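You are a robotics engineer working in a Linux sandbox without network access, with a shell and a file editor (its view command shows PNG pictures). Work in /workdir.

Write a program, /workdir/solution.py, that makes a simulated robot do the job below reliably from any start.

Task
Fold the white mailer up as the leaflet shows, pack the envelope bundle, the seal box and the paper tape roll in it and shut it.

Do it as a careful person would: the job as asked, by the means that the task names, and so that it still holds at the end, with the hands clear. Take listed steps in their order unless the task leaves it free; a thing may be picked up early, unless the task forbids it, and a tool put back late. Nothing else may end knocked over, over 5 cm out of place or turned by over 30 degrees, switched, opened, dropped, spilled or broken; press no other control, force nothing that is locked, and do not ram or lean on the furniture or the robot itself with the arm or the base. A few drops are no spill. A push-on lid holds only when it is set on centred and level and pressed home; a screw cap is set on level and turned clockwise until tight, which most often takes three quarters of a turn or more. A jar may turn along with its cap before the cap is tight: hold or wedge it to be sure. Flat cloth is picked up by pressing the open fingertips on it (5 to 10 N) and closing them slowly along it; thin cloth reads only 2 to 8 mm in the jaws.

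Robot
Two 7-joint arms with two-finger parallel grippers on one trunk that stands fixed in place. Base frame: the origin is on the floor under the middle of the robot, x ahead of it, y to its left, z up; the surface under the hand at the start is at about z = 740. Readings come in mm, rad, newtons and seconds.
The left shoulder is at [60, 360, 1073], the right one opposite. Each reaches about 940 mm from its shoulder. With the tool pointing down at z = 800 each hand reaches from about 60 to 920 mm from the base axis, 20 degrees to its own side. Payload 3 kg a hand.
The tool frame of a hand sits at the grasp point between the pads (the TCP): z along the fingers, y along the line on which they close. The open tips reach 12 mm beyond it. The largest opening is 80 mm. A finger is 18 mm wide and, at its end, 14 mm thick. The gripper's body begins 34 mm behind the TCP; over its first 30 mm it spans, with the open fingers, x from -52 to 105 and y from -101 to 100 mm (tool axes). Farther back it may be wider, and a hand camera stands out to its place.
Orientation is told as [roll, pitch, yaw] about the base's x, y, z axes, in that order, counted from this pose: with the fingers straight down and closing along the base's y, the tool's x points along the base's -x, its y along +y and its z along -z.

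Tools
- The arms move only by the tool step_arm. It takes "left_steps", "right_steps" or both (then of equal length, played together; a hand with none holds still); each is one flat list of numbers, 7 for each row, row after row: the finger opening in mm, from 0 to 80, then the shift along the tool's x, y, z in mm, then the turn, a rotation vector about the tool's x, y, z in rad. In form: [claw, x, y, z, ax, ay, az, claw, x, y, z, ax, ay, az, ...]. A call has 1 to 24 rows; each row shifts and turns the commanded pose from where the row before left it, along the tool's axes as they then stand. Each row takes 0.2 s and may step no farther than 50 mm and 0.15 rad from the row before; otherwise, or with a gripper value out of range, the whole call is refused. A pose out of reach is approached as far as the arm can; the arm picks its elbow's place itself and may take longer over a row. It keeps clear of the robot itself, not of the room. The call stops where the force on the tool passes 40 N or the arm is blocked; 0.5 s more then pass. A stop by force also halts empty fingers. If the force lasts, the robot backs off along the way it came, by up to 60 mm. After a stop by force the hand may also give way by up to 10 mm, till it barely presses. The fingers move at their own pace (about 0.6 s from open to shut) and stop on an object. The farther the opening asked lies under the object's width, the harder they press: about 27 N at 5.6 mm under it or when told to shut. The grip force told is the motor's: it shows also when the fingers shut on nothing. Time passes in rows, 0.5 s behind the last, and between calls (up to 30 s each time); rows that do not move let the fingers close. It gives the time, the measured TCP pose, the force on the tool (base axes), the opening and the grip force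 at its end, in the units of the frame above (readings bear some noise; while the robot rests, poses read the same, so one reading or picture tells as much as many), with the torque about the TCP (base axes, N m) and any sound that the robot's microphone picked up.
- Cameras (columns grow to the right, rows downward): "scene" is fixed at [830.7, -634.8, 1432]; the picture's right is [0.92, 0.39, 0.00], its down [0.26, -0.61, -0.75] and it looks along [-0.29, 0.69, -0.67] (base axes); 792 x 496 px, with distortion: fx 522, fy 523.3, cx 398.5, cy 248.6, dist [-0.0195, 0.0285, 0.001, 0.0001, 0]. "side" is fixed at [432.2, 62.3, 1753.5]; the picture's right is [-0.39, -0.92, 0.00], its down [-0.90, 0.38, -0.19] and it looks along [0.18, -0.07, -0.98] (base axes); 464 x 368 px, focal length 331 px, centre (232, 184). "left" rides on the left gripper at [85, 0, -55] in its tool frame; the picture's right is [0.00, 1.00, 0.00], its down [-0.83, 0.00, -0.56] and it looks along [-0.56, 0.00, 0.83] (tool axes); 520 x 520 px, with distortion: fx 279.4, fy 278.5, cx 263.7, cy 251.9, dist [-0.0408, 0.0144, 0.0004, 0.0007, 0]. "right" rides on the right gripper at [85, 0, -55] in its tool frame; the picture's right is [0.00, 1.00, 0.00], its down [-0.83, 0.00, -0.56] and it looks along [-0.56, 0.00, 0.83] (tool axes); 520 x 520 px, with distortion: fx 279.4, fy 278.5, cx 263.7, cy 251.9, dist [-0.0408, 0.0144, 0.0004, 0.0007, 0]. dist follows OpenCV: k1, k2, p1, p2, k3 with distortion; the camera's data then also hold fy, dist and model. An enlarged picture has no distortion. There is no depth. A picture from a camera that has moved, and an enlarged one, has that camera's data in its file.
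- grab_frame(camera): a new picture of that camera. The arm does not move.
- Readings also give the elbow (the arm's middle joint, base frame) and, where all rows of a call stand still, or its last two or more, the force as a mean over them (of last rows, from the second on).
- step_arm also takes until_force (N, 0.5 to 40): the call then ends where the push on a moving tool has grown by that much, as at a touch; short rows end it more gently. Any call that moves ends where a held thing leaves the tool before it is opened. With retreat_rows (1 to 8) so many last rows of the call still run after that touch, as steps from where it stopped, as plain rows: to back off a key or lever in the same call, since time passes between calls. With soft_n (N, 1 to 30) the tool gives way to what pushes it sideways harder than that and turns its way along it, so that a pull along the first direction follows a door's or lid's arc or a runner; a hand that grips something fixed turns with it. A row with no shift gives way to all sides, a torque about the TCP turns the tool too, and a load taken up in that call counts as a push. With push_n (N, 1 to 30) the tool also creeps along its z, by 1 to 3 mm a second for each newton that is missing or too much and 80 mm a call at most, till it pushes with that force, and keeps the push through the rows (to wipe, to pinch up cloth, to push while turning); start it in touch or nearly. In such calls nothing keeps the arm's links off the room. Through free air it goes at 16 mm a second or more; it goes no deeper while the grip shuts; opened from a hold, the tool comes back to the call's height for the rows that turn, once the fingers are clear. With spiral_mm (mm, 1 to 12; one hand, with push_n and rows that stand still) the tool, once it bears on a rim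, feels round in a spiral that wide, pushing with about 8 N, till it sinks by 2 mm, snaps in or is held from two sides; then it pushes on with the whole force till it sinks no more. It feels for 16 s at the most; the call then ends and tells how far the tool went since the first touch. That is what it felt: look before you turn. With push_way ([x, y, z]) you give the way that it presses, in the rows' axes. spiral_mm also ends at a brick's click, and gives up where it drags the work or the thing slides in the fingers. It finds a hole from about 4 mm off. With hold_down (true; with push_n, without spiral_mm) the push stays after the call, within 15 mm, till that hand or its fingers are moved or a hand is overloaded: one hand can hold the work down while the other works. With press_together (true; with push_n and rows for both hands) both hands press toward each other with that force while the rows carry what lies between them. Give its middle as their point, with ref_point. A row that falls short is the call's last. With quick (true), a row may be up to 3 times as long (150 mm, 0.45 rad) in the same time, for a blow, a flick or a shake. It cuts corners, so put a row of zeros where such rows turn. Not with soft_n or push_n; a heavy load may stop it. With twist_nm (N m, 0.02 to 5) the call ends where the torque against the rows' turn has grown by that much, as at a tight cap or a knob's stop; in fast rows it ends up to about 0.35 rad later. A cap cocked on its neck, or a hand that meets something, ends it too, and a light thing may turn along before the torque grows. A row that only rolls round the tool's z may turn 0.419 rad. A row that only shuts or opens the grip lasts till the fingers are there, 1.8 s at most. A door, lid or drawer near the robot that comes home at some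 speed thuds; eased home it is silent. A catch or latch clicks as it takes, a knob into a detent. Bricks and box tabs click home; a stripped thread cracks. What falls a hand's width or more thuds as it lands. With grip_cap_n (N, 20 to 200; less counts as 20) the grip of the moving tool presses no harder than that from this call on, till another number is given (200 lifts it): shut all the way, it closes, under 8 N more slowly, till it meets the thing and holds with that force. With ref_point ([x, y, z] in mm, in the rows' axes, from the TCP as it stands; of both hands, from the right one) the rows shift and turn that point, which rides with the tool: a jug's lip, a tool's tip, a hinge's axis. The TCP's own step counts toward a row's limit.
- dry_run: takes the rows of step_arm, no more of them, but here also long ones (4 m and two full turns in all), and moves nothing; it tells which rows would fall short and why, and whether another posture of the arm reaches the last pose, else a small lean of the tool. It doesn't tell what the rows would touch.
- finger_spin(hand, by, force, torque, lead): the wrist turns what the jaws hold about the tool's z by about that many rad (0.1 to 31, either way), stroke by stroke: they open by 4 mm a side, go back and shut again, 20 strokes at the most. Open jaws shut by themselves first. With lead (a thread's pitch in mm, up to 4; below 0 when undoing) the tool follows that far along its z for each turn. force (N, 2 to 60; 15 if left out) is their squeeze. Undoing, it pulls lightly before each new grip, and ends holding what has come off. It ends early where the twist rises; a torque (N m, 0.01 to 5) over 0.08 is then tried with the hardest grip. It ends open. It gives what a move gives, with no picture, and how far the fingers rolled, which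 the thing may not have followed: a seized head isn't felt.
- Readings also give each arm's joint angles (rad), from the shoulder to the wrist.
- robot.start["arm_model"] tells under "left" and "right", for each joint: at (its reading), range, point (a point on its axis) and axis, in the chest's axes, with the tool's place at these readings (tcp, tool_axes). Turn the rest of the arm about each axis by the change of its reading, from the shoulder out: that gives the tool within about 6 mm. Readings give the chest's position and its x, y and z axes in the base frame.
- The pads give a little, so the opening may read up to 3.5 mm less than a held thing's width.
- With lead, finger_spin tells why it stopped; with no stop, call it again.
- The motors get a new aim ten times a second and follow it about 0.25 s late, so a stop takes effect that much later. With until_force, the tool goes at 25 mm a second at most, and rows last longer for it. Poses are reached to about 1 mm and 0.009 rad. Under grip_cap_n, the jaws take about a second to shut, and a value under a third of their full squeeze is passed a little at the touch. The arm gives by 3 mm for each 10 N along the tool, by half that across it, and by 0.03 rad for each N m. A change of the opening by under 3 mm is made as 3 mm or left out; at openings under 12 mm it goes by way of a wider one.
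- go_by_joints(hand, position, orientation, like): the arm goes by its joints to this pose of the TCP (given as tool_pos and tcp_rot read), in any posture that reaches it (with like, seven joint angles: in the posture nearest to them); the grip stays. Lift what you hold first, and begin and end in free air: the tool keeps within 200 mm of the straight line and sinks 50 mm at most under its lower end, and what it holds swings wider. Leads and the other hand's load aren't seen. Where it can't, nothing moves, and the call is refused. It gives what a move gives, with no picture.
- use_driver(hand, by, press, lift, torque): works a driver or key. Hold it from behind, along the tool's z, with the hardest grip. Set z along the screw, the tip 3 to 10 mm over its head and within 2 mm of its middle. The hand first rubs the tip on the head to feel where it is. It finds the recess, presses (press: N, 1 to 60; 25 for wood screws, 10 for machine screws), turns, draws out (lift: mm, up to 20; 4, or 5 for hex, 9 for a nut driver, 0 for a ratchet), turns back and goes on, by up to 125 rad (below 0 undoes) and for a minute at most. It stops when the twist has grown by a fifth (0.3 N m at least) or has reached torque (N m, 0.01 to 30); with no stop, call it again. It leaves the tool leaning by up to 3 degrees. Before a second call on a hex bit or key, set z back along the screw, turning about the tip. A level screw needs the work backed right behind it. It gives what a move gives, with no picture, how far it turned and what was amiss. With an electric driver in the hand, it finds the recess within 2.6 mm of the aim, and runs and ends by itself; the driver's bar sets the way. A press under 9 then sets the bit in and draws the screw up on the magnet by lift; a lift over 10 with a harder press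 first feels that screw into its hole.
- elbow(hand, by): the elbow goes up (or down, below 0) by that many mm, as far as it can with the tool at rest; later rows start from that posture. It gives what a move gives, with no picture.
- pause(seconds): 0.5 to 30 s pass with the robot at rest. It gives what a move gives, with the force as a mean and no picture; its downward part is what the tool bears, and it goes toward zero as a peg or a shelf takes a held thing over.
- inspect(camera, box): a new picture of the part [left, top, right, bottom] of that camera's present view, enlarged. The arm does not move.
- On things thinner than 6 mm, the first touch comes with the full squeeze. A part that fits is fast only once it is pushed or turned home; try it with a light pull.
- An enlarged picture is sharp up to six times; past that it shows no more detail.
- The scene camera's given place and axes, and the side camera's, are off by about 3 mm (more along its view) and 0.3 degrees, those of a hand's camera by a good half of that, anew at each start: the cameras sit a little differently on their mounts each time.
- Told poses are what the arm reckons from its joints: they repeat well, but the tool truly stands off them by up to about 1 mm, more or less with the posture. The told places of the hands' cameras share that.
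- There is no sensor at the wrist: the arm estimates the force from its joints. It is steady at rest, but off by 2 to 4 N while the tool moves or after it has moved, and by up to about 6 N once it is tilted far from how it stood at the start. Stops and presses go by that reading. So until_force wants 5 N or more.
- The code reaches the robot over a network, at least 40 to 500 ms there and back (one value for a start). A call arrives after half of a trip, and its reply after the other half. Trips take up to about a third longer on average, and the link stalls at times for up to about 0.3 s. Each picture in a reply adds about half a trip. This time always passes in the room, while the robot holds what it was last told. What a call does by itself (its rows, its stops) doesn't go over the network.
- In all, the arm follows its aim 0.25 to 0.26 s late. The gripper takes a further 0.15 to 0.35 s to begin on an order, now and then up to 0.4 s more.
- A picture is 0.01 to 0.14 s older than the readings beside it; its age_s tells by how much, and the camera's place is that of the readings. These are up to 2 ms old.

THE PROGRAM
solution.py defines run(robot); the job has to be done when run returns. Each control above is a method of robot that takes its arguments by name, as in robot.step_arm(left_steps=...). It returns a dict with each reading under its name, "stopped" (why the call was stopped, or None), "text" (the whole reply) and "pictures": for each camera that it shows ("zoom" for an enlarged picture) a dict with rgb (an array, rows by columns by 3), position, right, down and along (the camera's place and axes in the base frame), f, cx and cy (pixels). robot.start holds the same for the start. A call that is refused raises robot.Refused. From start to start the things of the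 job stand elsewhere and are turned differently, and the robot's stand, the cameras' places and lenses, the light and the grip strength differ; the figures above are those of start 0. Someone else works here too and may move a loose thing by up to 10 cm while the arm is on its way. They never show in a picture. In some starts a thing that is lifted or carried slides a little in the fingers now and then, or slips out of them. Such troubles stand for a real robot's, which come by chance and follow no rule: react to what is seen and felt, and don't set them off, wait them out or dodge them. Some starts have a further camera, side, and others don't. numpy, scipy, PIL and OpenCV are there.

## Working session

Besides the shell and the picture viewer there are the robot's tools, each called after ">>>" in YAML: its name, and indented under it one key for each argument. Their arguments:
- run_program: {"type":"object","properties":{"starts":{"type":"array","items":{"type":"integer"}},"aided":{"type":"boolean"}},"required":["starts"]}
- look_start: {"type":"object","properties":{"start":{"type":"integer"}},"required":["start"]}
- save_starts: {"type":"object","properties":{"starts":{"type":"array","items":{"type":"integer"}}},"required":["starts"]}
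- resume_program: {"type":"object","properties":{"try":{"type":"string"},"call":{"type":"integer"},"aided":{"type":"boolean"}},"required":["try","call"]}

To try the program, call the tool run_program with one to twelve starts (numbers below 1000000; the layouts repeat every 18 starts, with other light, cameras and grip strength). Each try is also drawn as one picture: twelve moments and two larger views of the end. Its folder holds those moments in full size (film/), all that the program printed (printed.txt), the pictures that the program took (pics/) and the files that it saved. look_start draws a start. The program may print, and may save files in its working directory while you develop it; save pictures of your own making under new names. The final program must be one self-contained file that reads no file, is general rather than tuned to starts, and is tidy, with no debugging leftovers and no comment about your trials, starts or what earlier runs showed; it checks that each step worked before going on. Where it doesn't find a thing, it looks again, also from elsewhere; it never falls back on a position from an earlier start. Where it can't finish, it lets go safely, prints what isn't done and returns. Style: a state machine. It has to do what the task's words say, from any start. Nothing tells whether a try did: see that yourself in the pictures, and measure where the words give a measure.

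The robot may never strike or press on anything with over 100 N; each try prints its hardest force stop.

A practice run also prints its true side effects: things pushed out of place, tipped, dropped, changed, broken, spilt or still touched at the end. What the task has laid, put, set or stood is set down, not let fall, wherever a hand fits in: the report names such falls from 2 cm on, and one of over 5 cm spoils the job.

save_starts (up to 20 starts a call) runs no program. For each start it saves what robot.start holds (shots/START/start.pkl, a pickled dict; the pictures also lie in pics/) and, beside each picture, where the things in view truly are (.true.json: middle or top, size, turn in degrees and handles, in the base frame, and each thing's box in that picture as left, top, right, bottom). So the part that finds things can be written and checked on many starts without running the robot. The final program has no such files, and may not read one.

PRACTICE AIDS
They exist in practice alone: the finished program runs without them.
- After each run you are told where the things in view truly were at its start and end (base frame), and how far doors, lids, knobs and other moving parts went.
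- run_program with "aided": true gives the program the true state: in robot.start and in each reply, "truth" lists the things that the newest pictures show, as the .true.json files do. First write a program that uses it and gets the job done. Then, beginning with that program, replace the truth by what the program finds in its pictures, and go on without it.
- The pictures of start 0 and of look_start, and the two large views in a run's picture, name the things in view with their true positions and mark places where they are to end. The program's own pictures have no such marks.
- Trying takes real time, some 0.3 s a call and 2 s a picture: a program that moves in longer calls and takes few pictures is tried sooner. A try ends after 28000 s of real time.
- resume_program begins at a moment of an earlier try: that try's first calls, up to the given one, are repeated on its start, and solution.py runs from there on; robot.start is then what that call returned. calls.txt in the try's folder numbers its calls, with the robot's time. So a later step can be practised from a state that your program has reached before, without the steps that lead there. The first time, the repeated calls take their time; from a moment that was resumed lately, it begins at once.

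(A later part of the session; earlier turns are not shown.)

>>> run_program:
  starts: [140,158,198,199,201,203,206,207,209,211,213,215]
  aided: true

```text
start 140: the program ran to its end; ended at 1328 s after 574 calls; force stops 0; side effects: none; picture: runs/057_start140/film.png
truly, at the start (base frame, mm): white mailer middle [619.0, -156.0, 741.0], turned -110.0 degrees; envelope bundle middle [560.0, 47.0, 748.0], turned 102.0 degrees; white mailer inside top [623.0, -157.0, 743.0], turned -110.0 degrees; seal box middle [794.0, 44.0, 748.0], turned -154.0 degrees; paper tape roll middle [671.0, -363.0, 748.0], turned 177.0 degrees; white mailer right inner wall middle [557.0, -329.0, 741.0], turned to -0.0 degrees (shut 90.0, open 0.0); white mailer right wall top middle [568.0, -297.0, 741.0], turned to -0.0 degrees (shut 90.0, open 0.0); white mailer right outer wall middle [580.0, -264.0, 741.0], turned to -0.0 degrees (shut 90.0, open 0.0); white mailer right front ear middle [508.0, -225.0, 741.0], turned to -0.0 degrees (shut 90.0, open 0.0); white mailer right back ear middle [661.0, -280.0, 741.0], turned to 0.0 degrees (shut 90.0, open 0.0); white mailer left front ear middle [577.0, -32.0, 741.0], turned to -0.0 degrees (shut 90.0, open 0.0); white mailer front wall middle [542.0, -128.0, 741.0], turned to 0.0 degrees (shut 90.0, open 0.0); white mailer back wall middle [698.0, -184.0, 741.0], turned to -0.0 degrees (shut 90.0, open 0.0); white mailer right lid wing middle [742.0, -301.0, 741.0], turned to 0.0 degrees (shut 90.0, open 0.0); gusset envelope left flap middle [650.0, -530.0, 741.0], turned to -0.0 degrees (shut 90.0, open 0.0); white mailer left wall top middle [670.0, -15.0, 741.0], turned to -0.0 degrees (shut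 90.0, open 0.0)
truly, at the end (base frame, mm): white mailer middle [546.0, -164.0, 741.0], turned -90.0 degrees; envelope bundle middle [550.0, -164.0, 751.0], turned 90.0 degrees; white mailer inside top [550.0, -164.0, 743.0], turned -90.0 degrees; seal box middle [542.0, -164.0, 768.0], turned -89.0 degrees; paper tape roll middle [539.0, -164.0, 784.0], turned 177.0 degrees; gusset envelope bottom flap middle [533.0, -650.0, 741.0], turned to 0.0 degrees (shut 90.0, open 0.0); white mailer right wall top middle [546.0, -244.0, 805.0], turned to 89.9 degrees (shut 90.0, open 0.0); white mailer left wall top middle [545.0, -84.0, 805.0], turned to 85.6 degrees (shut 90.0, open 0.0); gusset envelope left flap middle [650.0, -530.0, 741.0], turned to -0.0 degrees (shut 90.0, open 0.0); gusset envelope bottom gusset middle [581.0, -650.0, 741.0], turned to 0.0 degrees (shut 90.0, open 0.0); gusset envelope left gusset middle [650.0, -560.0, 741.0], turned to -0.0 degrees (shut 90.0, open 0.0); white mailer right front ear middle [517.0, -244.0, 772.0], turned to 89.4 degrees (shut 90.0, open 0.0); white mailer left front ear middle [516.0, -84.0, 772.0], turned to 89.5 degrees (shut 90.0, open 0.0); white mailer right outer wall middle [546.0, -247.0, 773.0], turned to 89.6 degrees (shut 90.0, open 0.0); white mailer left outer wall middle [545.0, -80.0, 773.0], turned to 89.6 degrees (shut 90.0, open 0.0); white mailer left inner wall middle [545.0, -88.0, 774.0], turned to 93.7 degrees (shut 90.0, open 0.0)
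truly, parts that move: white mailer right inner wall turns from 90 (shut) to 0 (open) degrees: -0 at the start, -0.7 to 109 on the way, 89.4 at the end; white mailer right wall top turns from 90 (shut) to 0 (open) degrees: -0 at the start, -0 to 91.8 on the way, 89.9 at the end; white mailer right outer wall turns from 90 (shut) to 0 (open) degrees: -0 at the start, -0 to 90.4 on the way, 89.6 at the end; white mailer right front ear turns from 90 (shut) to 0 (open) degrees: -0 at the start, -16.1 to 153.7 on the way, 89.4 at the end; white mailer right back ear turns from 90 (shut) to 0 (open) degrees: 0 at the start, -34.2 to 154.7 on the way, 89.5 at the end; white mailer left front ear turns from 90 (shut) to 0 (open) degrees: -0 at the start, -16.1 to 156.2 on the way, 89.5 at the end; white mailer front wall turns from 90 (shut) to 0 (open) degrees: 0 at the start, 0 to 143.8 on the way, 89.3 at the end; white mailer back wall turns from 90 (shut) to 0 (open) degrees: -0 at the start, -0 to 149.8 on the way, 91 at the end
While packing the three things: the thing does not go into the mailer.
The mailer is folded, packed and shut.

start 158: the program ran to its end; ended at 1083 s after 525 calls; force stops 1, the hardest at 40 N; side effects: none; picture: runs/057_start158/film.png
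truly, at the start (base frame, mm): white mailer middle [619.0, -156.0, 741.0], turned -110.0 degrees; envelope bundle middle [560.0, 47.0, 748.0], turned 102.0 degrees; white mailer inside top [623.0, -157.0, 743.0], turned -110.0 degrees; seal box middle [794.0, 44.0, 748.0], turned -154.0 degrees; paper tape roll middle [671.0, -363.0, 748.0], turned 177.0 degrees; white mailer right inner wall middle [557.0, -329.0, 741.0], turned to -0.0 degrees (shut 90.0, open 0.0); white mailer right wall top middle [568.0, -297.0, 741.0], turned to -0.0 degrees (shut 90.0, open 0.0); white mailer right outer wall middle [580.0, -264.0, 741.0], turned to -0.0 degrees (shut 90.0, open 0.0); white mailer right front ear middle [508.0, -225.0, 741.0], turned to -0.0 degrees (shut 90.0, open 0.0); white mailer left front ear middle [577.0, -32.0, 741.0], turned to -0.0 degrees (shut 90.0, open 0.0); white mailer right back ear middle [661.0, -280.0, 741.0], turned to 0.0 degrees (shut 90.0, open 0.0); white mailer front wall middle [542.0, -128.0, 741.0], turned to 0.0 degrees (shut 90.0, open 0.0); white mailer left wall top middle [670.0, -15.0, 741.0], turned to -0.0 degrees (shut 90.0, open 0.0); white mailer left inner wall middle [682.0, 17.0, 741.0], turned to -0.0 degrees (shut 90.0, open 0.0); white mailer left outer wall middle [658.0, -48.0, 741.0], turned to -0.0 degrees (shut 90.0, open 0.0); gusset envelope left flap middle [650.0, -530.0, 741.0], turned to -0.0 degrees (shut 90.0, open 0.0)
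truly, at the end (base frame, mm): white mailer middle [545.0, -163.0, 741.0], turned -90.0 degrees; envelope bundle middle [551.0, -162.0, 751.0], turned 90.0 degrees; white mailer inside top [549.0, -163.0, 743.0], turned -90.0 degrees; seal box middle [540.0, -163.0, 768.0], turned 180.0 degrees; paper tape roll middle [540.0, -161.0, 784.0], turned 147.0 degrees; gusset envelope bottom flap middle [533.0, -650.0, 741.0], turned to 0.0 degrees (shut 90.0, open 0.0); white mailer right wall top middle [545.0, -243.0, 805.0], turned to 89.1 degrees (shut 90.0, open 0.0); white mailer left wall top middle [545.0, -82.0, 805.0], turned to 87.0 degrees (shut 90.0, open 0.0); gusset envelope left flap middle [650.0, -530.0, 741.0], turned to -0.0 degrees (shut 90.0, open 0.0); gusset envelope bottom gusset middle [581.0, -650.0, 741.0], turned to 0.0 degrees (shut 90.0, open 0.0); gusset envelope left gusset middle [650.0, -560.0, 741.0], turned to -0.0 degrees (shut 90.0, open 0.0); white mailer right front ear middle [516.0, -243.0, 772.0], turned to 89.4 degrees (shut 90.0, open 0.0); white mailer left front ear middle [516.0, -82.0, 772.0], turned to 89.4 degrees (shut 90.0, open 0.0); white mailer right outer wall middle [545.0, -246.0, 773.0], turned to 89.6 degrees (shut 90.0, open 0.0); white mailer left outer wall middle [545.0, -79.0, 773.0], turned to 89.6 degrees (shut 90.0, open 0.0); white mailer right inner wall middle [545.0, -239.0, 774.0], turned to 90.3 degrees (shut 90.0, open 0.0)
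truly, parts that move: white mailer right inner wall turns from 90 (shut) to 0 (open) degrees: -0 at the start, -0.7 to 109.6 on the way, 90.3 at the end; white mailer right wall top turns from 90 (shut) to 0 (open) degrees: -0 at the start, -0 to 90.5 on the way, 89.1 at the end; white mailer right outer wall turns from 90 (shut) to 0 (open) degrees: -0 at the start, -0 to 90.4 on the way, 89.6 at the end; white mailer right front ear turns from 90 (shut) to 0 (open) degrees: -0 at the start, -13.3 to 154.7 on the way, 89.4 at the end; white mailer left front ear turns from 90 (shut) to 0 (open) degrees: -0 at the start, -13.3 to 154.1 on the way, 89.4 at the end; white mailer right back ear turns from 90 (shut) to 0 (open) degrees: 0 at the start, -37.3 to 155.9 on the way, 89.5 at the end; white mailer front wall turns from 90 (shut) to 0 (open) degrees: 0 at the start, 0 to 142.9 on the way, 89.3 at the end; white mailer left wall top turns from 90 (shut) to 0 (open) degrees: -0 at the start, -0.4 to 88.9 on the way, 87 at the end
The mailer is folded, packed and shut.

start 198: the program ran to its end; ended at 951 s after 474 calls; force stops 0; side effects: none; picture: runs/057_start198/film.png
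truly, at the start (base frame, mm): white mailer middle [577.0, 17.0, 742.0], turned -116.0 degrees; envelope bundle middle [601.0, 285.0, 748.0], turned -61.0 degrees; white mailer inside top [580.0, 15.0, 743.0], turned -116.0 degrees; seal box middle [458.0, 253.0, 748.0], turned 26.0 degrees; paper tape roll middle [612.0, -287.0, 748.0], turned 27.0 degrees; white mailer right back ear middle [606.0, -111.0, 741.0], turned to 0.0 degrees (shut 90.0, open 0.0); white mailer right outer wall middle [527.0, -87.0, 742.0], turned to -0.0 degrees (shut 90.0, open 0.0); white mailer right wall top middle [512.0, -118.0, 742.0], turned to -0.0 degrees (shut 90.0, open 0.0); white mailer right inner wall middle [497.0, -149.0, 742.0], turned to -0.0 degrees (shut 90.0, open 0.0); white mailer right lid wing middle [683.0, -140.0, 741.0], turned to 0.0 degrees (shut 90.0, open 0.0); white mailer back wall middle [652.0, -19.0, 741.0], turned to 0.0 degrees (shut 90.0, open 0.0); white mailer right front ear middle [459.0, -40.0, 742.0], turned to 0.0 degrees (shut 90.0, open 0.0); white mailer lid middle [725.0, -55.0, 741.0], turned to 0.0 degrees (shut 90.0, open 0.0); white mailer front wall middle [502.0, 53.0, 742.0], turned to 0.0 degrees (shut 90.0, open 0.0); white mailer left front ear middle [548.0, 145.0, 742.0], turned to -0.0 degrees (shut 90.0, open 0.0); white mailer tuck flap middle [795.0, -89.0, 741.0], turned to -0.0 degrees (shut 90.0, open 0.0)
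truly, at the end (base frame, mm): white mailer middle [537.0, -49.0, 741.0], turned -93.0 degrees; envelope bundle middle [543.0, -49.0, 751.0], turned -92.0 degrees; seal box middle [534.0, -49.0, 768.0], turned 88.0 degrees; paper tape roll middle [533.0, -48.0, 784.0], turned -6.0 degrees; gusset envelope bottom flap middle [483.0, -500.0, 741.0], turned to 0.0 degrees (shut 90.0, open 0.0); gusset envelope bottom gusset middle [531.0, -500.0, 741.0], turned to 0.0 degrees (shut 90.0, open 0.0); gusset envelope left flap middle [599.0, -381.0, 741.0], turned to -0.0 degrees (shut 90.0, open 0.0); gusset envelope left gusset middle [599.0, -410.0, 741.0], turned to -0.0 degrees (shut 90.0, open 0.0); white mailer right wall top middle [533.0, -129.0, 805.0], turned to 86.3 degrees (shut 90.0, open 0.0); gusset envelope middle [599.0, -500.0, 741.0], turned -90.0 degrees; white mailer left wall top middle [541.0, 31.0, 805.0], turned to 87.2 degrees (shut 90.0, open 0.0); white mailer left front ear middle [511.0, 32.0, 772.0], turned to 89.4 degrees (shut 90.0, open 0.0); white mailer right front ear middle [504.0, -128.0, 772.0], turned to 89.4 degrees (shut 90.0, open 0.0); white mailer right outer wall middle [533.0, -132.0, 773.0], turned to 89.6 degrees (shut 90.0, open 0.0); white mailer left outer wall middle [541.0, 35.0, 773.0], turned to 89.6 degrees (shut 90.0, open 0.0); white mailer right inner wall middle [533.0, -125.0, 774.0], turned to 93.1 degrees (shut 90.0, open 0.0)
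truly, parts that move: white mailer right back ear turns from 90 (shut) to 0 (open) degrees: 0 at the start, -42.9 to 149.2 on the way, 89.5 at the end; white mailer right outer wall turns from 90 (shut) to 0 (open) degrees: -0 at the start, -0.6 to 90.4 on the way, 89.6 at the end; white mailer right wall top turns from 90 (shut) to 0 (open) degrees: -0 at the start, -0.4 to 89.2 on the way, 86.3 at the end; white mailer right inner wall turns from 90 (shut) to 0 (open) degrees: -0 at the start, -0.8 to 110 on the way, 93.1 at the end; white mailer right lid wing turns from 90 (shut) to 0 (open) degrees: 0 at the start, 0 to 172 on the way, 96 at the end; white mailer back wall turns from 90 (shut) to 0 (open) degrees: 0 at the start, 0 to 151.9 on the way, 91 at the end; white mailer right front ear turns from 90 (shut) to 0 (open) degrees: 0 at the start, -13.9 to 156.1 on the way, 89.4 at the end; white mailer lid turns from 90 (shut) to 0 (open) degrees: 0 at the start, -43 to 91.5 on the way, 91.5 at the end
The mailer is folded, packed and shut.

start 199: the program ran to its end; ended at 1085 s after 503 calls; force stops 0; side effects: none; picture: runs/057_start199/film.png
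truly, at the start (base frame, mm): white mailer middle [687.0, -93.0, 741.0], turned 114.0 degrees; envelope bundle middle [528.0, 138.0, 748.0], turned 48.0 degrees; white mailer inside top [683.0, -94.0, 743.0], turned 114.0 degrees; seal box middle [698.0, 150.0, 748.0], turned -8.0 degrees; paper tape roll middle [697.0, -407.0, 748.0], turned 1.0 degrees; white mailer tuck flap middle [466.0, -191.0, 741.0], turned to -0.0 degrees (shut 90.0, open 0.0); white mailer left lid wing middle [576.0, -246.0, 741.0], turned to 0.0 degrees (shut 90.0, open 0.0); white mailer lid middle [537.0, -159.0, 741.0], turned to -0.0 degrees (shut 90.0, open 0.0); white mailer right inner wall middle [612.0, 75.0, 741.0], turned to -0.0 degrees (shut 90.0, open 0.0); white mailer left back ear middle [654.0, -219.0, 741.0], turned to 0.0 degrees (shut 90.0, open 0.0); white mailer back wall middle [611.0, -126.0, 741.0], turned to -0.0 degrees (shut 90.0, open 0.0); white mailer right wall top middle [626.0, 44.0, 741.0], turned to -0.0 degrees (shut 90.0, open 0.0); white mailer right lid wing middle [498.0, -72.0, 741.0], turned to 0.0 degrees (shut 90.0, open 0.0); white mailer right outer wall middle [640.0, 12.0, 741.0], turned to -0.0 degrees (shut 90.0, open 0.0); white mailer right front ear middle [720.0, 34.0, 741.0], turned to -0.0 degrees (shut 90.0, open 0.0); gusset envelope left flap middle [649.0, -481.0, 741.0], turned to -0.0 degrees (shut 90.0, open 0.0)
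truly, at the end (base frame, mm): white mailer middle [533.0, -84.0, 741.0], turned -94.0 degrees; envelope bundle middle [539.0, -83.0, 751.0], turned 86.0 degrees; white mailer inside top [537.0, -84.0, 743.0], turned -94.0 degrees; seal box middle [527.0, -83.0, 768.0], turned -4.0 degrees; paper tape roll middle [527.0, -82.0, 784.0], turned -32.0 degrees; white mailer right wall top middle [528.0, -164.0, 805.0], turned to 88.6 degrees (shut 90.0, open 0.0); white mailer left wall top middle [539.0, -4.0, 805.0], turned to 89.0 degrees (shut 90.0, open 0.0); gusset envelope bottom flap middle [533.0, -600.0, 741.0], turned to 0.0 degrees (shut 90.0, open 0.0); gusset envelope left flap middle [649.0, -481.0, 741.0], turned to -0.0 degrees (shut 90.0, open 0.0); white mailer left front ear middle [509.0, -2.0, 772.0], turned to 89.5 degrees (shut 90.0, open 0.0); gusset envelope left gusset middle [649.0, -510.0, 741.0], turned to -0.0 degrees (shut 90.0, open 0.0); white mailer right front ear middle [499.0, -162.0, 772.0], turned to 89.4 degrees (shut 90.0, open 0.0); white mailer right outer wall middle [528.0, -167.0, 773.0], turned to 89.6 degrees (shut 90.0, open 0.0); gusset envelope bottom gusset middle [581.0, -600.0, 741.0], turned to 0.0 degrees (shut 90.0, open 0.0); white mailer left outer wall middle [539.0, 0.0, 773.0], turned to 89.6 degrees (shut 90.0, open 0.0); white mailer right inner wall middle [529.0, -160.0, 774.0], turned to 90.7 degrees (shut 90.0, open 0.0)
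truly, parts that move: white mailer tuck flap turns from 90 (shut) to 0 (open) degrees: -0 at the start, -0.2 to 115.7 on the way, 88.1 at the end; white mailer left lid wing turns from 90 (shut) to 0 (open) degrees: 0 at the start, 0 to 167.8 on the way, 96.5 at the end; white mailer lid turns from 90 (shut) to 0 (open) degrees: -0 at the start, -43.6 to 91.5 on the way, 91.5 at the end; white mailer right inner wall turns from 90 (shut) to 0 (open) degrees: -0 at the start, -0.7 to 109.2 on the way, 90.7 at the end; white mailer left back ear turns from 90 (shut) to 0 (open) degrees: 0 at the start, -43.4 to 153.2 on the way, 89.5 at the end; white mailer back wall turns from 90 (shut) to 0 (open) degrees: -0 at the start, -0 to 152 on the way, 91.1 at the end; white mailer right wall top turns from 90 (shut) to 0 (open) degrees: -0 at the start, -0.5 to 90.6 on the way, 88.6 at the end; white mailer right lid wing turns from 90 (shut) to 0 (open) degrees: 0 at the start, -0.2 to 168.7 on the way, 97.5 at the end
The mailer is folded, packed and shut.

start 201: the program ran to its end; ended at 1061 s after 487 calls; force stops 1, the hardest at 40 N; side effects: none; picture: runs/057_start201/film.png
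truly, at the start (base frame, mm): white mailer middle [667.0, -82.0, 741.0], turned 77.0 degrees; envelope bundle middle [720.0, 293.0, 748.0], turned 150.0 degrees; white mailer inside top [663.0, -81.0, 743.0], turned 77.0 degrees; seal box middle [466.0, 148.0, 748.0], turned 116.0 degrees; paper tape roll middle [523.0, -330.0, 748.0], turned 87.0 degrees; white mailer left inner wall middle [627.0, -261.0, 741.0], turned to -0.0 degrees (shut 90.0, open 0.0); white mailer left wall top middle [634.0, -228.0, 741.0], turned to -0.0 degrees (shut 90.0, open 0.0); white mailer left back ear middle [565.0, -164.0, 741.0], turned to 0.0 degrees (shut 90.0, open 0.0); white mailer left lid wing middle [486.0, -139.0, 741.0], turned to 0.0 degrees (shut 90.0, open 0.0); white mailer left outer wall middle [642.0, -194.0, 741.0], turned to -0.0 degrees (shut 90.0, open 0.0); gusset envelope left flap middle [600.0, -430.0, 741.0], turned to -0.0 degrees (shut 90.0, open 0.0); gusset envelope left gusset middle [600.0, -460.0, 741.0], turned to -0.0 degrees (shut 90.0, open 0.0); white mailer left front ear middle [724.0, -200.0, 741.0], turned to -0.0 degrees (shut 90.0, open 0.0); white mailer back wall middle [586.0, -64.0, 741.0], turned to -0.0 degrees (shut 90.0, open 0.0); white mailer lid middle [507.0, -46.0, 741.0], turned to -0.0 degrees (shut 90.0, open 0.0); gusset envelope bottom gusset middle [531.0, -550.0, 741.0], turned to 0.0 degrees (shut 90.0, open 0.0)
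truly, at the end (base frame, mm): white mailer middle [536.0, -24.0, 741.0], turned -91.0 degrees; envelope bundle middle [541.0, -25.0, 751.0], turned 88.0 degrees; white mailer inside top [540.0, -24.0, 743.0], turned -91.0 degrees; seal box middle [530.0, -24.0, 768.0], turned 178.0 degrees; paper tape roll middle [532.0, -23.0, 784.0], turned 54.0 degrees; gusset envelope left flap middle [600.0, -430.0, 741.0], turned to -0.0 degrees (shut 90.0, open 0.0); gusset envelope left gusset middle [600.0, -460.0, 741.0], turned to -0.0 degrees (shut 90.0, open 0.0); white mailer right wall top middle [534.0, -104.0, 805.0], turned to 88.9 degrees (shut 90.0, open 0.0); white mailer left wall top middle [538.0, 56.0, 805.0], turned to 87.6 degrees (shut 90.0, open 0.0); gusset envelope bottom flap middle [483.0, -550.0, 741.0], turned to 0.0 degrees (shut 90.0, open 0.0); gusset envelope bottom gusset middle [531.0, -550.0, 741.0], turned to 0.0 degrees (shut 90.0, open 0.0); white mailer right front ear middle [505.0, -103.0, 772.0], turned to 89.4 degrees (shut 90.0, open 0.0); white mailer left front ear middle [508.0, 57.0, 772.0], turned to 89.4 degrees (shut 90.0, open 0.0); white mailer right outer wall middle [534.0, -108.0, 773.0], turned to 89.6 degrees (shut 90.0, open 0.0); white mailer left outer wall middle [538.0, 60.0, 773.0], turned to 89.6 degrees (shut 90.0, open 0.0); white mailer right inner wall middle [534.0, -100.0, 774.0], turned to 90.5 degrees (shut 90.0, open 0.0)
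truly, parts that move: white mailer left inner wall turns from 90 (shut) to 0 (open) degrees: -0 at the start, -1.6 to 109.6 on the way, 91.8 at the end; white mailer left wall top turns from 90 (shut) to 0 (open) degrees: -0 at the start, -0.5 to 89.1 on the way, 87.6 at the end; white mailer left back ear turns from 90 (shut) to 0 (open) degrees: 0 at the start, -42.6 to 148.5 on the way, 89.5 at the end; white mailer left lid wing turns from 90 (shut) to 0 (open) degrees: 0 at the start, -0.7 to 170.4 on the way, 98.6 at the end; white mailer left outer wall turns from 90 (shut) to 0 (open) degrees: -0 at the start, -0.4 to 90.4 on the way, 89.6 at the end; gusset envelope left flap turns from 90 (shut) to 0 (open) degrees: -0 at the start, -0 to -0 on the way, -0 at the end; gusset envelope left gusset turns from 90 (shut) to 0 (open) degrees: -0 at the start, -0 to -0 on the way, -0 at the end; white mailer left front ear turns from 90 (shut) to 0 (open) degrees: -0 at the start, -16.6 to 154.2 on the way, 89.4 at the end
The mailer is folded, packed and shut.

start 203: the program ran to its end; ended at 1026 s after 484 calls; force stops 2, the hardest at 46 N; side effects: none; picture: runs/057_start203/film.png
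truly, at the start (base frame, mm): white mailer middle [645.0, -19.0, 741.0], turned -175.0 degrees; envelope bundle middle [509.0, 253.0, 748.0], turned 90.0 degrees; white mailer inside top [645.0, -23.0, 743.0], turned -175.0 degrees; seal box middle [735.0, 184.0, 748.0], turned -41.0 degrees; paper tape roll middle [490.0, -314.0, 748.0], turned -21.0 degrees; white mailer right lid wing middle [566.0, -192.0, 741.0], turned to 0.0 degrees (shut 90.0, open 0.0); white mailer right back ear middle [551.0, -110.0, 741.0], turned to 0.0 degrees (shut 90.0, open 0.0); white mailer lid middle [661.0, -183.0, 741.0], turned to -0.0 degrees (shut 90.0, open 0.0); white mailer back wall middle [653.0, -102.0, 741.0], turned to -0.0 degrees (shut 90.0, open 0.0); white mailer right outer wall middle [531.0, -30.0, 741.0], turned to -0.0 degrees (shut 90.0, open 0.0); white mailer right wall top middle [496.0, -33.0, 741.0], turned to -0.0 degrees (shut 90.0, open 0.0); white mailer tuck flap middle [668.0, -260.0, 741.0], turned to -0.0 degrees (shut 90.0, open 0.0); white mailer right inner wall middle [462.0, -37.0, 741.0], turned to -0.0 degrees (shut 90.0, open 0.0); white mailer left lid wing middle [755.0, -174.0, 741.0], turned to 0.0 degrees (shut 90.0, open 0.0); white mailer right front ear middle [535.0, 52.0, 741.0], turned to -0.0 degrees (shut 90.0, open 0.0); gusset envelope left flap middle [600.0, -380.0, 741.0], turned to -0.0 degrees (shut 90.0, open 0.0)
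truly, at the end (base frame, mm): white mailer middle [539.0, -77.0, 741.0], turned -92.0 degrees; envelope bundle middle [545.0, -78.0, 751.0], turned 88.0 degrees; white mailer inside top [543.0, -77.0, 743.0], turned -92.0 degrees; seal box middle [534.0, -77.0, 768.0], turned -2.0 degrees; paper tape roll middle [534.0, -76.0, 784.0], turned -52.0 degrees; gusset envelope bottom flap middle [483.0, -500.0, 741.0], turned to 0.0 degrees (shut 90.0, open 0.0); gusset envelope bottom gusset middle [531.0, -500.0, 741.0], turned to 0.0 degrees (shut 90.0, open 0.0); gusset envelope left gusset middle [600.0, -410.0, 741.0], turned to -0.0 degrees (shut 90.0, open 0.0); gusset envelope left flap middle [600.0, -380.0, 741.0], turned to -0.0 degrees (shut 90.0, open 0.0); gusset envelope middle [600.0, -500.0, 741.0], turned -90.0 degrees; white mailer right wall top middle [536.0, -157.0, 805.0], turned to 87.1 degrees (shut 90.0, open 0.0); white mailer left wall top middle [542.0, 4.0, 805.0], turned to 86.5 degrees (shut 90.0, open 0.0); white mailer left front ear middle [513.0, 5.0, 772.0], turned to 89.4 degrees (shut 90.0, open 0.0); white mailer right front ear middle [507.0, -156.0, 772.0], turned to 89.4 degrees (shut 90.0, open 0.0); white mailer right outer wall middle [536.0, -160.0, 773.0], turned to 89.6 degrees (shut 90.0, open 0.0); white mailer left outer wall middle [542.0, 7.0, 773.0], turned to 89.6 degrees (shut 90.0, open 0.0)
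truly, parts that move: white mailer right lid wing turns from 90 (shut) to 0 (open) degrees: 0 at the start, -1.5 to 168.6 on the way, 97.3 at the end; white mailer right back ear turns from 90 (shut) to 0 (open) degrees: 0 at the start, -36.4 to 147.9 on the way, 89.5 at the end; white mailer lid turns from 90 (shut) to 0 (open) degrees: -0 at the start, -42.9 to 91.5 on the way, 91.5 at the end; white mailer back wall turns from 90 (shut) to 0 (open) degrees: -0 at the start, -0 to 150.3 on the way, 91 at the end; white mailer right outer wall turns from 90 (shut) to 0 (open) degrees: -0 at the start, -0.8 to 90.4 on the way, 89.6 at the end; white mailer right wall top turns from 90 (shut) to 0 (open) degrees: -0 at the start, -0.4 to 89.3 on the way, 87.1 at the end; white mailer tuck flap turns from 90 (shut) to 0 (open) degrees: -0 at the start, -0.5 to 115.6 on the way, 88.1 at the end; white mailer right inner wall turns from 90 (shut) to 0 (open) degrees: -0 at the start, -0.7 to 109.2 on the way, 92.2 at the end
The mailer is folded, packed and shut.

start 206: the program ran to its end; ended at 920 s after 459 calls; force stops 2, the hardest at 40 N; side effects: none; picture: runs/057_start206/film.png
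truly, at the start (base frame, mm): white mailer middle [547.0, -49.0, 741.0], turned -105.0 degrees; envelope bundle middle [545.0, 236.0, 748.0], turned 132.0 degrees; white mailer inside top [551.0, -50.0, 743.0], turned -105.0 degrees; seal box middle [717.0, 168.0, 748.0], turned -147.0 degrees; paper tape roll middle [730.0, -341.0, 748.0], turned 72.0 degrees; white mailer left inner wall middle [595.0, 128.0, 741.0], turned to -0.0 degrees (shut 90.0, open 0.0); white mailer left wall top middle [587.0, 96.0, 741.0], turned to -0.0 degrees (shut 90.0, open 0.0); white mailer left outer wall middle [577.0, 62.0, 741.0], turned to -0.0 degrees (shut 90.0, open 0.0); white mailer left back ear middle [653.0, 29.0, 741.0], turned to 0.0 degrees (shut 90.0, open 0.0); white mailer left lid wing middle [731.0, 0.0, 741.0], turned to 0.0 degrees (shut 90.0, open 0.0); white mailer left front ear middle [495.0, 71.0, 741.0], turned to -0.0 degrees (shut 90.0, open 0.0); white mailer right inner wall middle [499.0, -226.0, 741.0], turned to -0.0 degrees (shut 90.0, open 0.0); white mailer right wall top middle [508.0, -194.0, 741.0], turned to -0.0 degrees (shut 90.0, open 0.0); white mailer right outer wall middle [517.0, -160.0, 741.0], turned to -0.0 degrees (shut 90.0, open 0.0); white mailer right front ear middle [442.0, -126.0, 741.0], turned to -0.0 degrees (shut 90.0, open 0.0); white mailer right back ear middle [599.0, -169.0, 741.0], turned to 0.0 degrees (shut 90.0, open 0.0)
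truly, at the end (base frame, mm): white mailer middle [540.0, -126.0, 741.0], turned -92.0 degrees; envelope bundle middle [544.0, -127.0, 751.0], turned 88.0 degrees; white mailer inside top [544.0, -127.0, 743.0], turned -92.0 degrees; seal box middle [537.0, -127.0, 768.0], turned -91.0 degrees; paper tape roll middle [533.0, -126.0, 784.0], turned 70.0 degrees; gusset envelope left flap middle [550.0, -480.0, 741.0], turned to -0.0 degrees (shut 90.0, open 0.0); gusset envelope left gusset middle [550.0, -510.0, 741.0], turned to -0.0 degrees (shut 90.0, open 0.0); gusset envelope bottom flap middle [433.0, -600.0, 741.0], turned to 0.0 degrees (shut 90.0, open 0.0); gusset envelope bottom gusset middle [481.0, -600.0, 741.0], turned to 0.0 degrees (shut 90.0, open 0.0); gusset envelope middle [550.0, -600.0, 741.0], turned -90.0 degrees; white mailer right wall top middle [537.0, -207.0, 805.0], turned to 88.7 degrees (shut 90.0, open 0.0); white mailer left wall top middle [543.0, -46.0, 805.0], turned to 86.9 degrees (shut 90.0, open 0.0); white mailer right front ear middle [508.0, -205.0, 772.0], turned to 89.4 degrees (shut 90.0, open 0.0); white mailer left front ear middle [513.0, -45.0, 772.0], turned to 89.4 degrees (shut 90.0, open 0.0); gusset envelope top gusset middle [619.0, -600.0, 741.0], turned to 0.0 degrees (shut 90.0, open 0.0); white mailer right outer wall middle [537.0, -210.0, 773.0], turned to 89.6 degrees (shut 90.0, open 0.0)
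truly, parts that move: white mailer left inner wall turns from 90 (shut) to 0 (open) degrees: -0 at the start, -1.6 to 110.3 on the way, 92.5 at the end; white mailer left wall top turns from 90 (shut) to 0 (open) degrees: -0 at the start, -0.6 to 89 on the way, 86.9 at the end; white mailer left outer wall turns from 90 (shut) to 0 (open) degrees: -0 at the start, -0.7 to 90.4 on the way, 89.6 at the end; white mailer left back ear turns from 90 (shut) to 0 (open) degrees: 0 at the start, -40 to 147.7 on the way, 89.5 at the end; white mailer left lid wing turns from 90 (shut) to 0 (open) degrees: 0 at the start, -0.2 to 172 on the way, 97.5 at the end; white mailer left front ear turns from 90 (shut) to 0 (open) degrees: -0 at the start, -14.5 to 155.8 on the way, 89.4 at the end; white mailer right inner wall turns from 90 (shut) to 0 (open) degrees: -0 at the start, -1.6 to 102.2 on the way, 90.7 at the end; white mailer right wall top turns from 90 (shut) to 0 (open) degrees: -0 at the start, -0 to 90.4 on the way, 88.7 at the end
The mailer is folded, packed and shut.

start 207: the program ran to its end; ended at 990 s after 474 calls; force stops 0; side effects: none; picture: runs/057_start207/film.png
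truly, at the start (base frame, mm): white mailer middle [576.0, 91.0, 741.0], turned -175.0 degrees; envelope bundle middle [497.0, 275.0, 748.0], turned 44.0 degrees; white mailer inside top [576.0, 87.0, 743.0], turned -175.0 degrees; seal box middle [700.0, 276.0, 748.0], turned 158.0 degrees; paper tape roll middle [504.0, -310.0, 748.0], turned 15.0 degrees; white mailer right lid wing middle [494.0, -80.0, 741.0], turned to 0.0 degrees (shut 90.0, open 0.0); white mailer lid middle [589.0, -73.0, 741.0], turned to -0.0 degrees (shut 90.0, open 0.0); white mailer tuck flap middle [595.0, -150.0, 741.0], turned to -0.0 degrees (shut 90.0, open 0.0); white mailer right back ear middle [480.0, 2.0, 741.0], turned to 0.0 degrees (shut 90.0, open 0.0); white mailer back wall middle [582.0, 8.0, 741.0], turned to -0.0 degrees (shut 90.0, open 0.0); white mailer left lid wing middle [684.0, -65.0, 741.0], turned to 0.0 degrees (shut 90.0, open 0.0); white mailer right outer wall middle [461.0, 82.0, 741.0], turned to -0.0 degrees (shut 90.0, open 0.0); white mailer left back ear middle [685.0, 18.0, 741.0], turned to 0.0 degrees (shut 90.0, open 0.0); white mailer front wall middle [569.0, 174.0, 741.0], turned to 0.0 degrees (shut 90.0, open 0.0); white mailer right wall top middle [426.0, 79.0, 741.0], turned to -0.0 degrees (shut 90.0, open 0.0); white mailer left front ear middle [672.0, 181.0, 741.0], turned to -0.0 degrees (shut 90.0, open 0.0)
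truly, at the end (base frame, mm): white mailer middle [537.0, -65.0, 741.0], turned -93.0 degrees; envelope bundle middle [543.0, -66.0, 751.0], turned 87.0 degrees; white mailer inside top [541.0, -65.0, 743.0], turned -93.0 degrees; seal box middle [533.0, -67.0, 768.0], turned 177.0 degrees; paper tape roll middle [533.0, -65.0, 784.0], turned -18.0 degrees; gusset envelope bottom flap middle [483.0, -500.0, 741.0], turned to 0.0 degrees (shut 90.0, open 0.0); gusset envelope bottom gusset middle [531.0, -500.0, 741.0], turned to 0.0 degrees (shut 90.0, open 0.0); gusset envelope left gusset middle [600.0, -410.0, 741.0], turned to -0.0 degrees (shut 90.0, open 0.0); gusset envelope left flap middle [600.0, -380.0, 741.0], turned to -0.0 degrees (shut 90.0, open 0.0); gusset envelope middle [600.0, -500.0, 741.0], turned -90.0 degrees; white mailer left wall top middle [542.0, 15.0, 805.0], turned to 89.2 degrees (shut 90.0, open 0.0); white mailer right wall top middle [533.0, -145.0, 805.0], turned to 86.8 degrees (shut 90.0, open 0.0); white mailer left front ear middle [513.0, 17.0, 772.0], turned to 89.4 degrees (shut 90.0, open 0.0); white mailer right front ear middle [504.0, -143.0, 772.0], turned to 89.4 degrees (shut 90.0, open 0.0); white mailer left outer wall middle [542.0, 18.0, 773.0], turned to 89.6 degrees (shut 90.0, open 0.0); white mailer right outer wall middle [533.0, -148.0, 773.0], turned to 89.6 degrees (shut 90.0, open 0.0)
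truly, parts that move: white mailer right lid wing turns from 90 (shut) to 0 (open) degrees: 0 at the start, 0 to 170.2 on the way, 98.4 at the end; white mailer lid turns from 90 (shut) to 0 (open) degrees: -0 at the start, -43.7 to 91.5 on the way, 91.5 at the end; white mailer tuck flap turns from 90 (shut) to 0 (open) degrees: -0 at the start, -0 to 115.6 on the way, 88.1 at the end; white mailer right back ear turns from 90 (shut) to 0 (open) degrees: 0 at the start, -41.8 to 148.6 on the way, 89.5 at the end; white mailer back wall turns from 90 (shut) to 0 (open) degrees: -0 at the start, -0 to 151.6 on the way, 91 at the end; white mailer left lid wing turns from 90 (shut) to 0 (open) degrees: 0 at the start, 0 to 167.8 on the way, 97 at the end; white mailer right outer wall turns from 90 (shut) to 0 (open) degrees: -0 at the start, -0.1 to 90.4 on the way, 89.6 at the end; white mailer left back ear turns from 90 (shut) to 0 (open) degrees: 0 at the start, -41.8 to 153.7 on the way, 89.5 at the end
The mailer is folded, packed and shut.

start 209: the program ran to its end; ended at 1034 s after 480 calls; force stops 0; side effects: none; picture: runs/057_start209/film.png
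truly, at the start (base frame, mm): white mailer middle [563.0, -6.0, 741.0], turned -137.0 degrees; envelope bundle middle [427.0, 168.0, 748.0], turned -48.0 degrees; white mailer inside top [566.0, -9.0, 743.0], turned -137.0 degrees; seal box middle [759.0, 187.0, 748.0], turned 75.0 degrees; paper tape roll middle [399.0, -229.0, 748.0], turned 165.0 degrees; white mailer right lid wing middle [607.0, -191.0, 741.0], turned to 0.0 degrees (shut 90.0, open 0.0); white mailer right back ear middle [545.0, -136.0, 741.0], turned to 0.0 degrees (shut 90.0, open 0.0); white mailer lid middle [676.0, -125.0, 741.0], turned to -0.0 degrees (shut 90.0, open 0.0); white mailer tuck flap middle [730.0, -182.0, 741.0], turned to -0.0 degrees (shut 90.0, open 0.0); white mailer back wall middle [621.0, -66.0, 741.0], turned to -0.0 degrees (shut 90.0, open 0.0); white mailer left front ear middle [582.0, 124.0, 741.0], turned to -0.0 degrees (shut 90.0, open 0.0); white mailer right outer wall middle [480.0, -85.0, 741.0], turned to -0.0 degrees (shut 90.0, open 0.0); white mailer right wall top middle [455.0, -109.0, 741.0], turned to -0.0 degrees (shut 90.0, open 0.0); white mailer left inner wall middle [697.0, 120.0, 741.0], turned to -0.0 degrees (shut 90.0, open 0.0); white mailer right inner wall middle [430.0, -133.0, 741.0], turned to -0.0 degrees (shut 90.0, open 0.0); white mailer left wall top middle [672.0, 97.0, 741.0], turned to -0.0 degrees (shut 90.0, open 0.0)
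truly, at the end (base frame, mm): white mailer middle [537.0, -26.0, 741.0], turned -93.0 degrees; envelope bundle middle [543.0, -26.0, 751.0], turned -93.0 degrees; white mailer inside top [541.0, -26.0, 743.0], turned -93.0 degrees; seal box middle [533.0, -26.0, 768.0], turned 87.0 degrees; paper tape roll middle [532.0, -25.0, 784.0], turned 133.0 degrees; gusset envelope left flap middle [550.0, -430.0, 741.0], turned to -0.0 degrees (shut 90.0, open 0.0); gusset envelope left gusset middle [550.0, -460.0, 741.0], turned to -0.0 degrees (shut 90.0, open 0.0); white mailer right wall top middle [533.0, -106.0, 805.0], turned to 86.6 degrees (shut 90.0, open 0.0); white mailer left wall top middle [541.0, 54.0, 805.0], turned to 88.2 degrees (shut 90.0, open 0.0); gusset envelope bottom flap middle [433.0, -550.0, 741.0], turned to 0.0 degrees (shut 90.0, open 0.0); gusset envelope bottom gusset middle [481.0, -550.0, 741.0], turned to 0.0 degrees (shut 90.0, open 0.0); gusset envelope middle [550.0, -550.0, 741.0], turned -90.0 degrees; white mailer left front ear middle [512.0, 56.0, 772.0], turned to 89.4 degrees (shut 90.0, open 0.0); white mailer right front ear middle [504.0, -104.0, 772.0], turned to 89.4 degrees (shut 90.0, open 0.0); white mailer right outer wall middle [533.0, -109.0, 773.0], turned to 89.6 degrees (shut 90.0, open 0.0); white mailer left outer wall middle [542.0, 58.0, 773.0], turned to 89.6 degrees (shut 90.0, open 0.0)
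truly, parts that move: white mailer right lid wing turns from 90 (shut) to 0 (open) degrees: 0 at the start, 0 to 166.5 on the way, 96 at the end; white mailer right back ear turns from 90 (shut) to 0 (open) degrees: 0 at the start, -42.2 to 149.2 on the way, 89.5 at the end; white mailer lid turns from 90 (shut) to 0 (open) degrees: -0 at the start, -43.5 to 91.5 on the way, 91.5 at the end; white mailer tuck flap turns from 90 (shut) to 0 (open) degrees: -0 at the start, -0.6 to 115.6 on the way, 88.1 at the end; white mailer back wall turns from 90 (shut) to 0 (open) degrees: -0 at the start, -0 to 151.7 on the way, 91 at the end; white mailer left front ear turns from 90 (shut) to 0 (open) degrees: -0 at the start, -14.1 to 153.7 on the way, 89.4 at the end; white mailer right outer wall turns from 90 (shut) to 0 (open) degrees: -0 at the start, -0.1 to 90.4 on the way, 89.6 at the end; white mailer right wall top turns from 90 (shut) to 0 (open) degrees: -0 at the start, -0.7 to 88.9 on the way, 86.6 at the end
The mailer is folded, packed and shut.

start 211: the program ran to its end; ended at 927 s after 454 calls; force stops 2, the hardest at 40 N; side effects: none; picture: runs/057_start211/film.png
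truly, at the start (base frame, mm): white mailer middle [549.0, -2.0, 741.0], turned -176.0 degrees; envelope bundle middle [413.0, 169.0, 748.0], turned -172.0 degrees; white mailer inside top [549.0, -6.0, 743.0], turned -176.0 degrees; seal box middle [583.0, 182.0, 748.0], turned -23.0 degrees; paper tape roll middle [428.0, -396.0, 748.0], turned 153.0 degrees; white mailer lid middle [559.0, -166.0, 741.0], turned to -0.0 degrees (shut 90.0, open 0.0); white mailer right lid wing middle [464.0, -173.0, 741.0], turned to 0.0 degrees (shut 90.0, open 0.0); white mailer tuck flap middle [564.0, -244.0, 741.0], turned to -0.0 degrees (shut 90.0, open 0.0); white mailer back wall middle [554.0, -85.0, 741.0], turned to -0.0 degrees (shut 90.0, open 0.0); white mailer right back ear middle [452.0, -90.0, 741.0], turned to 0.0 degrees (shut 90.0, open 0.0); white mailer left lid wing middle [654.0, -160.0, 741.0], turned to 0.0 degrees (shut 90.0, open 0.0); white mailer front wall middle [543.0, 80.0, 741.0], turned to 0.0 degrees (shut 90.0, open 0.0); white mailer left front ear middle [646.0, 86.0, 741.0], turned to -0.0 degrees (shut 90.0, open 0.0); white mailer left back ear middle [656.0, -77.0, 741.0], turned to 0.0 degrees (shut 90.0, open 0.0); white mailer right outer wall middle [434.0, -10.0, 741.0], turned to -0.0 degrees (shut 90.0, open 0.0); white mailer right wall top middle [399.0, -12.0, 741.0], turned to -0.0 degrees (shut 90.0, open 0.0)
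truly, at the end (base frame, mm): white mailer middle [545.0, -105.0, 741.0], turned -92.0 degrees; envelope bundle middle [551.0, -107.0, 751.0], turned -92.0 degrees; white mailer inside top [549.0, -106.0, 743.0], turned -92.0 degrees; seal box middle [541.0, -106.0, 768.0], turned -2.0 degrees; paper tape roll middle [542.0, -106.0, 784.0], turned 121.0 degrees; gusset envelope left flap middle [549.0, -481.0, 741.0], turned to -0.0 degrees (shut 90.0, open 0.0); gusset envelope left gusset middle [549.0, -510.0, 741.0], turned to -0.0 degrees (shut 90.0, open 0.0); gusset envelope bottom flap middle [433.0, -600.0, 741.0], turned to 0.0 degrees (shut 90.0, open 0.0); gusset envelope bottom gusset middle [481.0, -600.0, 741.0], turned to 0.0 degrees (shut 90.0, open 0.0); gusset envelope middle [549.0, -600.0, 741.0], turned -90.0 degrees; white mailer right wall top middle [542.0, -186.0, 805.0], turned to 86.4 degrees (shut 90.0, open 0.0); white mailer left wall top middle [548.0, -25.0, 805.0], turned to 89.6 degrees (shut 90.0, open 0.0); white mailer left front ear middle [518.0, -24.0, 772.0], turned to 89.4 degrees (shut 90.0, open 0.0); white mailer right front ear middle [513.0, -184.0, 772.0], turned to 89.4 degrees (shut 90.0, open 0.0); white mailer right outer wall middle [542.0, -189.0, 773.0], turned to 89.6 degrees (shut 90.0, open 0.0); white mailer left outer wall middle [548.0, -22.0, 773.0], turned to 89.6 degrees (shut 90.0, open 0.0)
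truly, parts that move: white mailer lid turns from 90 (shut) to 0 (open) degrees: -0 at the start, -42.5 to 91.5 on the way, 91.5 at the end; white mailer right lid wing turns from 90 (shut) to 0 (open) degrees: 0 at the start, 0 to 172 on the way, 96.4 at the end; white mailer tuck flap turns from 90 (shut) to 0 (open) degrees: -0 at the start, -0.6 to 115.5 on the way, 88.1 at the end; white mailer back wall turns from 90 (shut) to 0 (open) degrees: -0 at the start, -0 to 151.9 on the way, 91 at the end; white mailer right back ear turns from 90 (shut) to 0 (open) degrees: 0 at the start, -42.8 to 148.3 on the way, 89.5 at the end; white mailer left lid wing turns from 90 (shut) to 0 (open) degrees: 0 at the start, -1.5 to 171.6 on the way, 99.2 at the end; white mailer front wall turns from 90 (shut) to 0 (open) degrees: 0 at the start, 0 to 142.9 on the way, 89.3 at the end; white mailer left front ear turns from 90 (shut) to 0 (open) degrees: -0 at the start, -13.3 to 153.6 on the way, 89.4 at the end
The mailer is folded, packed and shut.

start 213: the program ran to its end; ended at 910 s after 471 calls; force stops 1, the hardest at 40 N; side effects: none; picture: runs/057_start213/film.png
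truly, at the start (base frame, mm): white mailer middle [632.0, -137.0, 741.0], turned 147.0 degrees; envelope bundle middle [647.0, 121.0, 748.0], turned -67.0 degrees; white mailer inside top [630.0, -140.0, 743.0], turned 147.0 degrees; seal box middle [464.0, 194.0, 748.0], turned -30.0 degrees; paper tape roll middle [485.0, -461.0, 748.0], turned 61.0 degrees; white mailer left lid wing middle [623.0, -326.0, 741.0], turned to 0.0 degrees (shut 90.0, open 0.0); white mailer lid middle [543.0, -275.0, 741.0], turned to -0.0 degrees (shut 90.0, open 0.0); white mailer tuck flap middle [501.0, -340.0, 741.0], turned to -0.0 degrees (shut 90.0, open 0.0); white mailer back wall middle [587.0, -207.0, 741.0], turned to -0.0 degrees (shut 90.0, open 0.0); white mailer left back ear middle [674.0, -261.0, 741.0], turned to 0.0 degrees (shut 90.0, open 0.0); gusset envelope left flap middle [600.0, -480.0, 741.0], turned to -0.0 degrees (shut 90.0, open 0.0); white mailer right lid wing middle [463.0, -223.0, 741.0], turned to 0.0 degrees (shut 90.0, open 0.0); gusset envelope left gusset middle [600.0, -510.0, 741.0], turned to -0.0 degrees (shut 90.0, open 0.0); white mailer right back ear middle [502.0, -150.0, 741.0], turned to 0.0 degrees (shut 90.0, open 0.0); white mailer left outer wall middle [729.0, -199.0, 741.0], turned to -0.0 degrees (shut 90.0, open 0.0); white mailer left wall top middle [758.0, -218.0, 741.0], turned to -0.0 degrees (shut 90.0, open 0.0)
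truly, at the end (base frame, mm): white mailer middle [542.0, -163.0, 741.0], turned -90.0 degrees; envelope bundle middle [548.0, -163.0, 751.0], turned -90.0 degrees; white mailer inside top [546.0, -163.0, 743.0], turned -90.0 degrees; seal box middle [536.0, -162.0, 768.0], turned 0.0 degrees; paper tape roll middle [536.0, -161.0, 784.0], turned 31.0 degrees; gusset envelope bottom flap middle [483.0, -600.0, 741.0], turned to 0.0 degrees (shut 90.0, open 0.0); gusset envelope bottom gusset middle [531.0, -600.0, 741.0], turned to 0.0 degrees (shut 90.0, open 0.0); gusset envelope left flap middle [600.0, -480.0, 741.0], turned to -0.0 degrees (shut 90.0, open 0.0); gusset envelope left gusset middle [600.0, -510.0, 741.0], turned to -0.0 degrees (shut 90.0, open 0.0); gusset envelope middle [600.0, -600.0, 741.0], turned -90.0 degrees; white mailer right wall top middle [543.0, -243.0, 805.0], turned to 87.3 degrees (shut 90.0, open 0.0); white mailer left wall top middle [542.0, -83.0, 805.0], turned to 87.7 degrees (shut 90.0, open 0.0); white mailer right front ear middle [513.0, -243.0, 772.0], turned to 89.4 degrees (shut 90.0, open 0.0); white mailer left front ear middle [513.0, -83.0, 772.0], turned to 89.4 degrees (shut 90.0, open 0.0); white mailer right outer wall middle [543.0, -246.0, 773.0], turned to 89.6 degrees (shut 90.0, open 0.0); white mailer left outer wall middle [542.0, -79.0, 773.0], turned to 89.6 degrees (shut 90.0, open 0.0)
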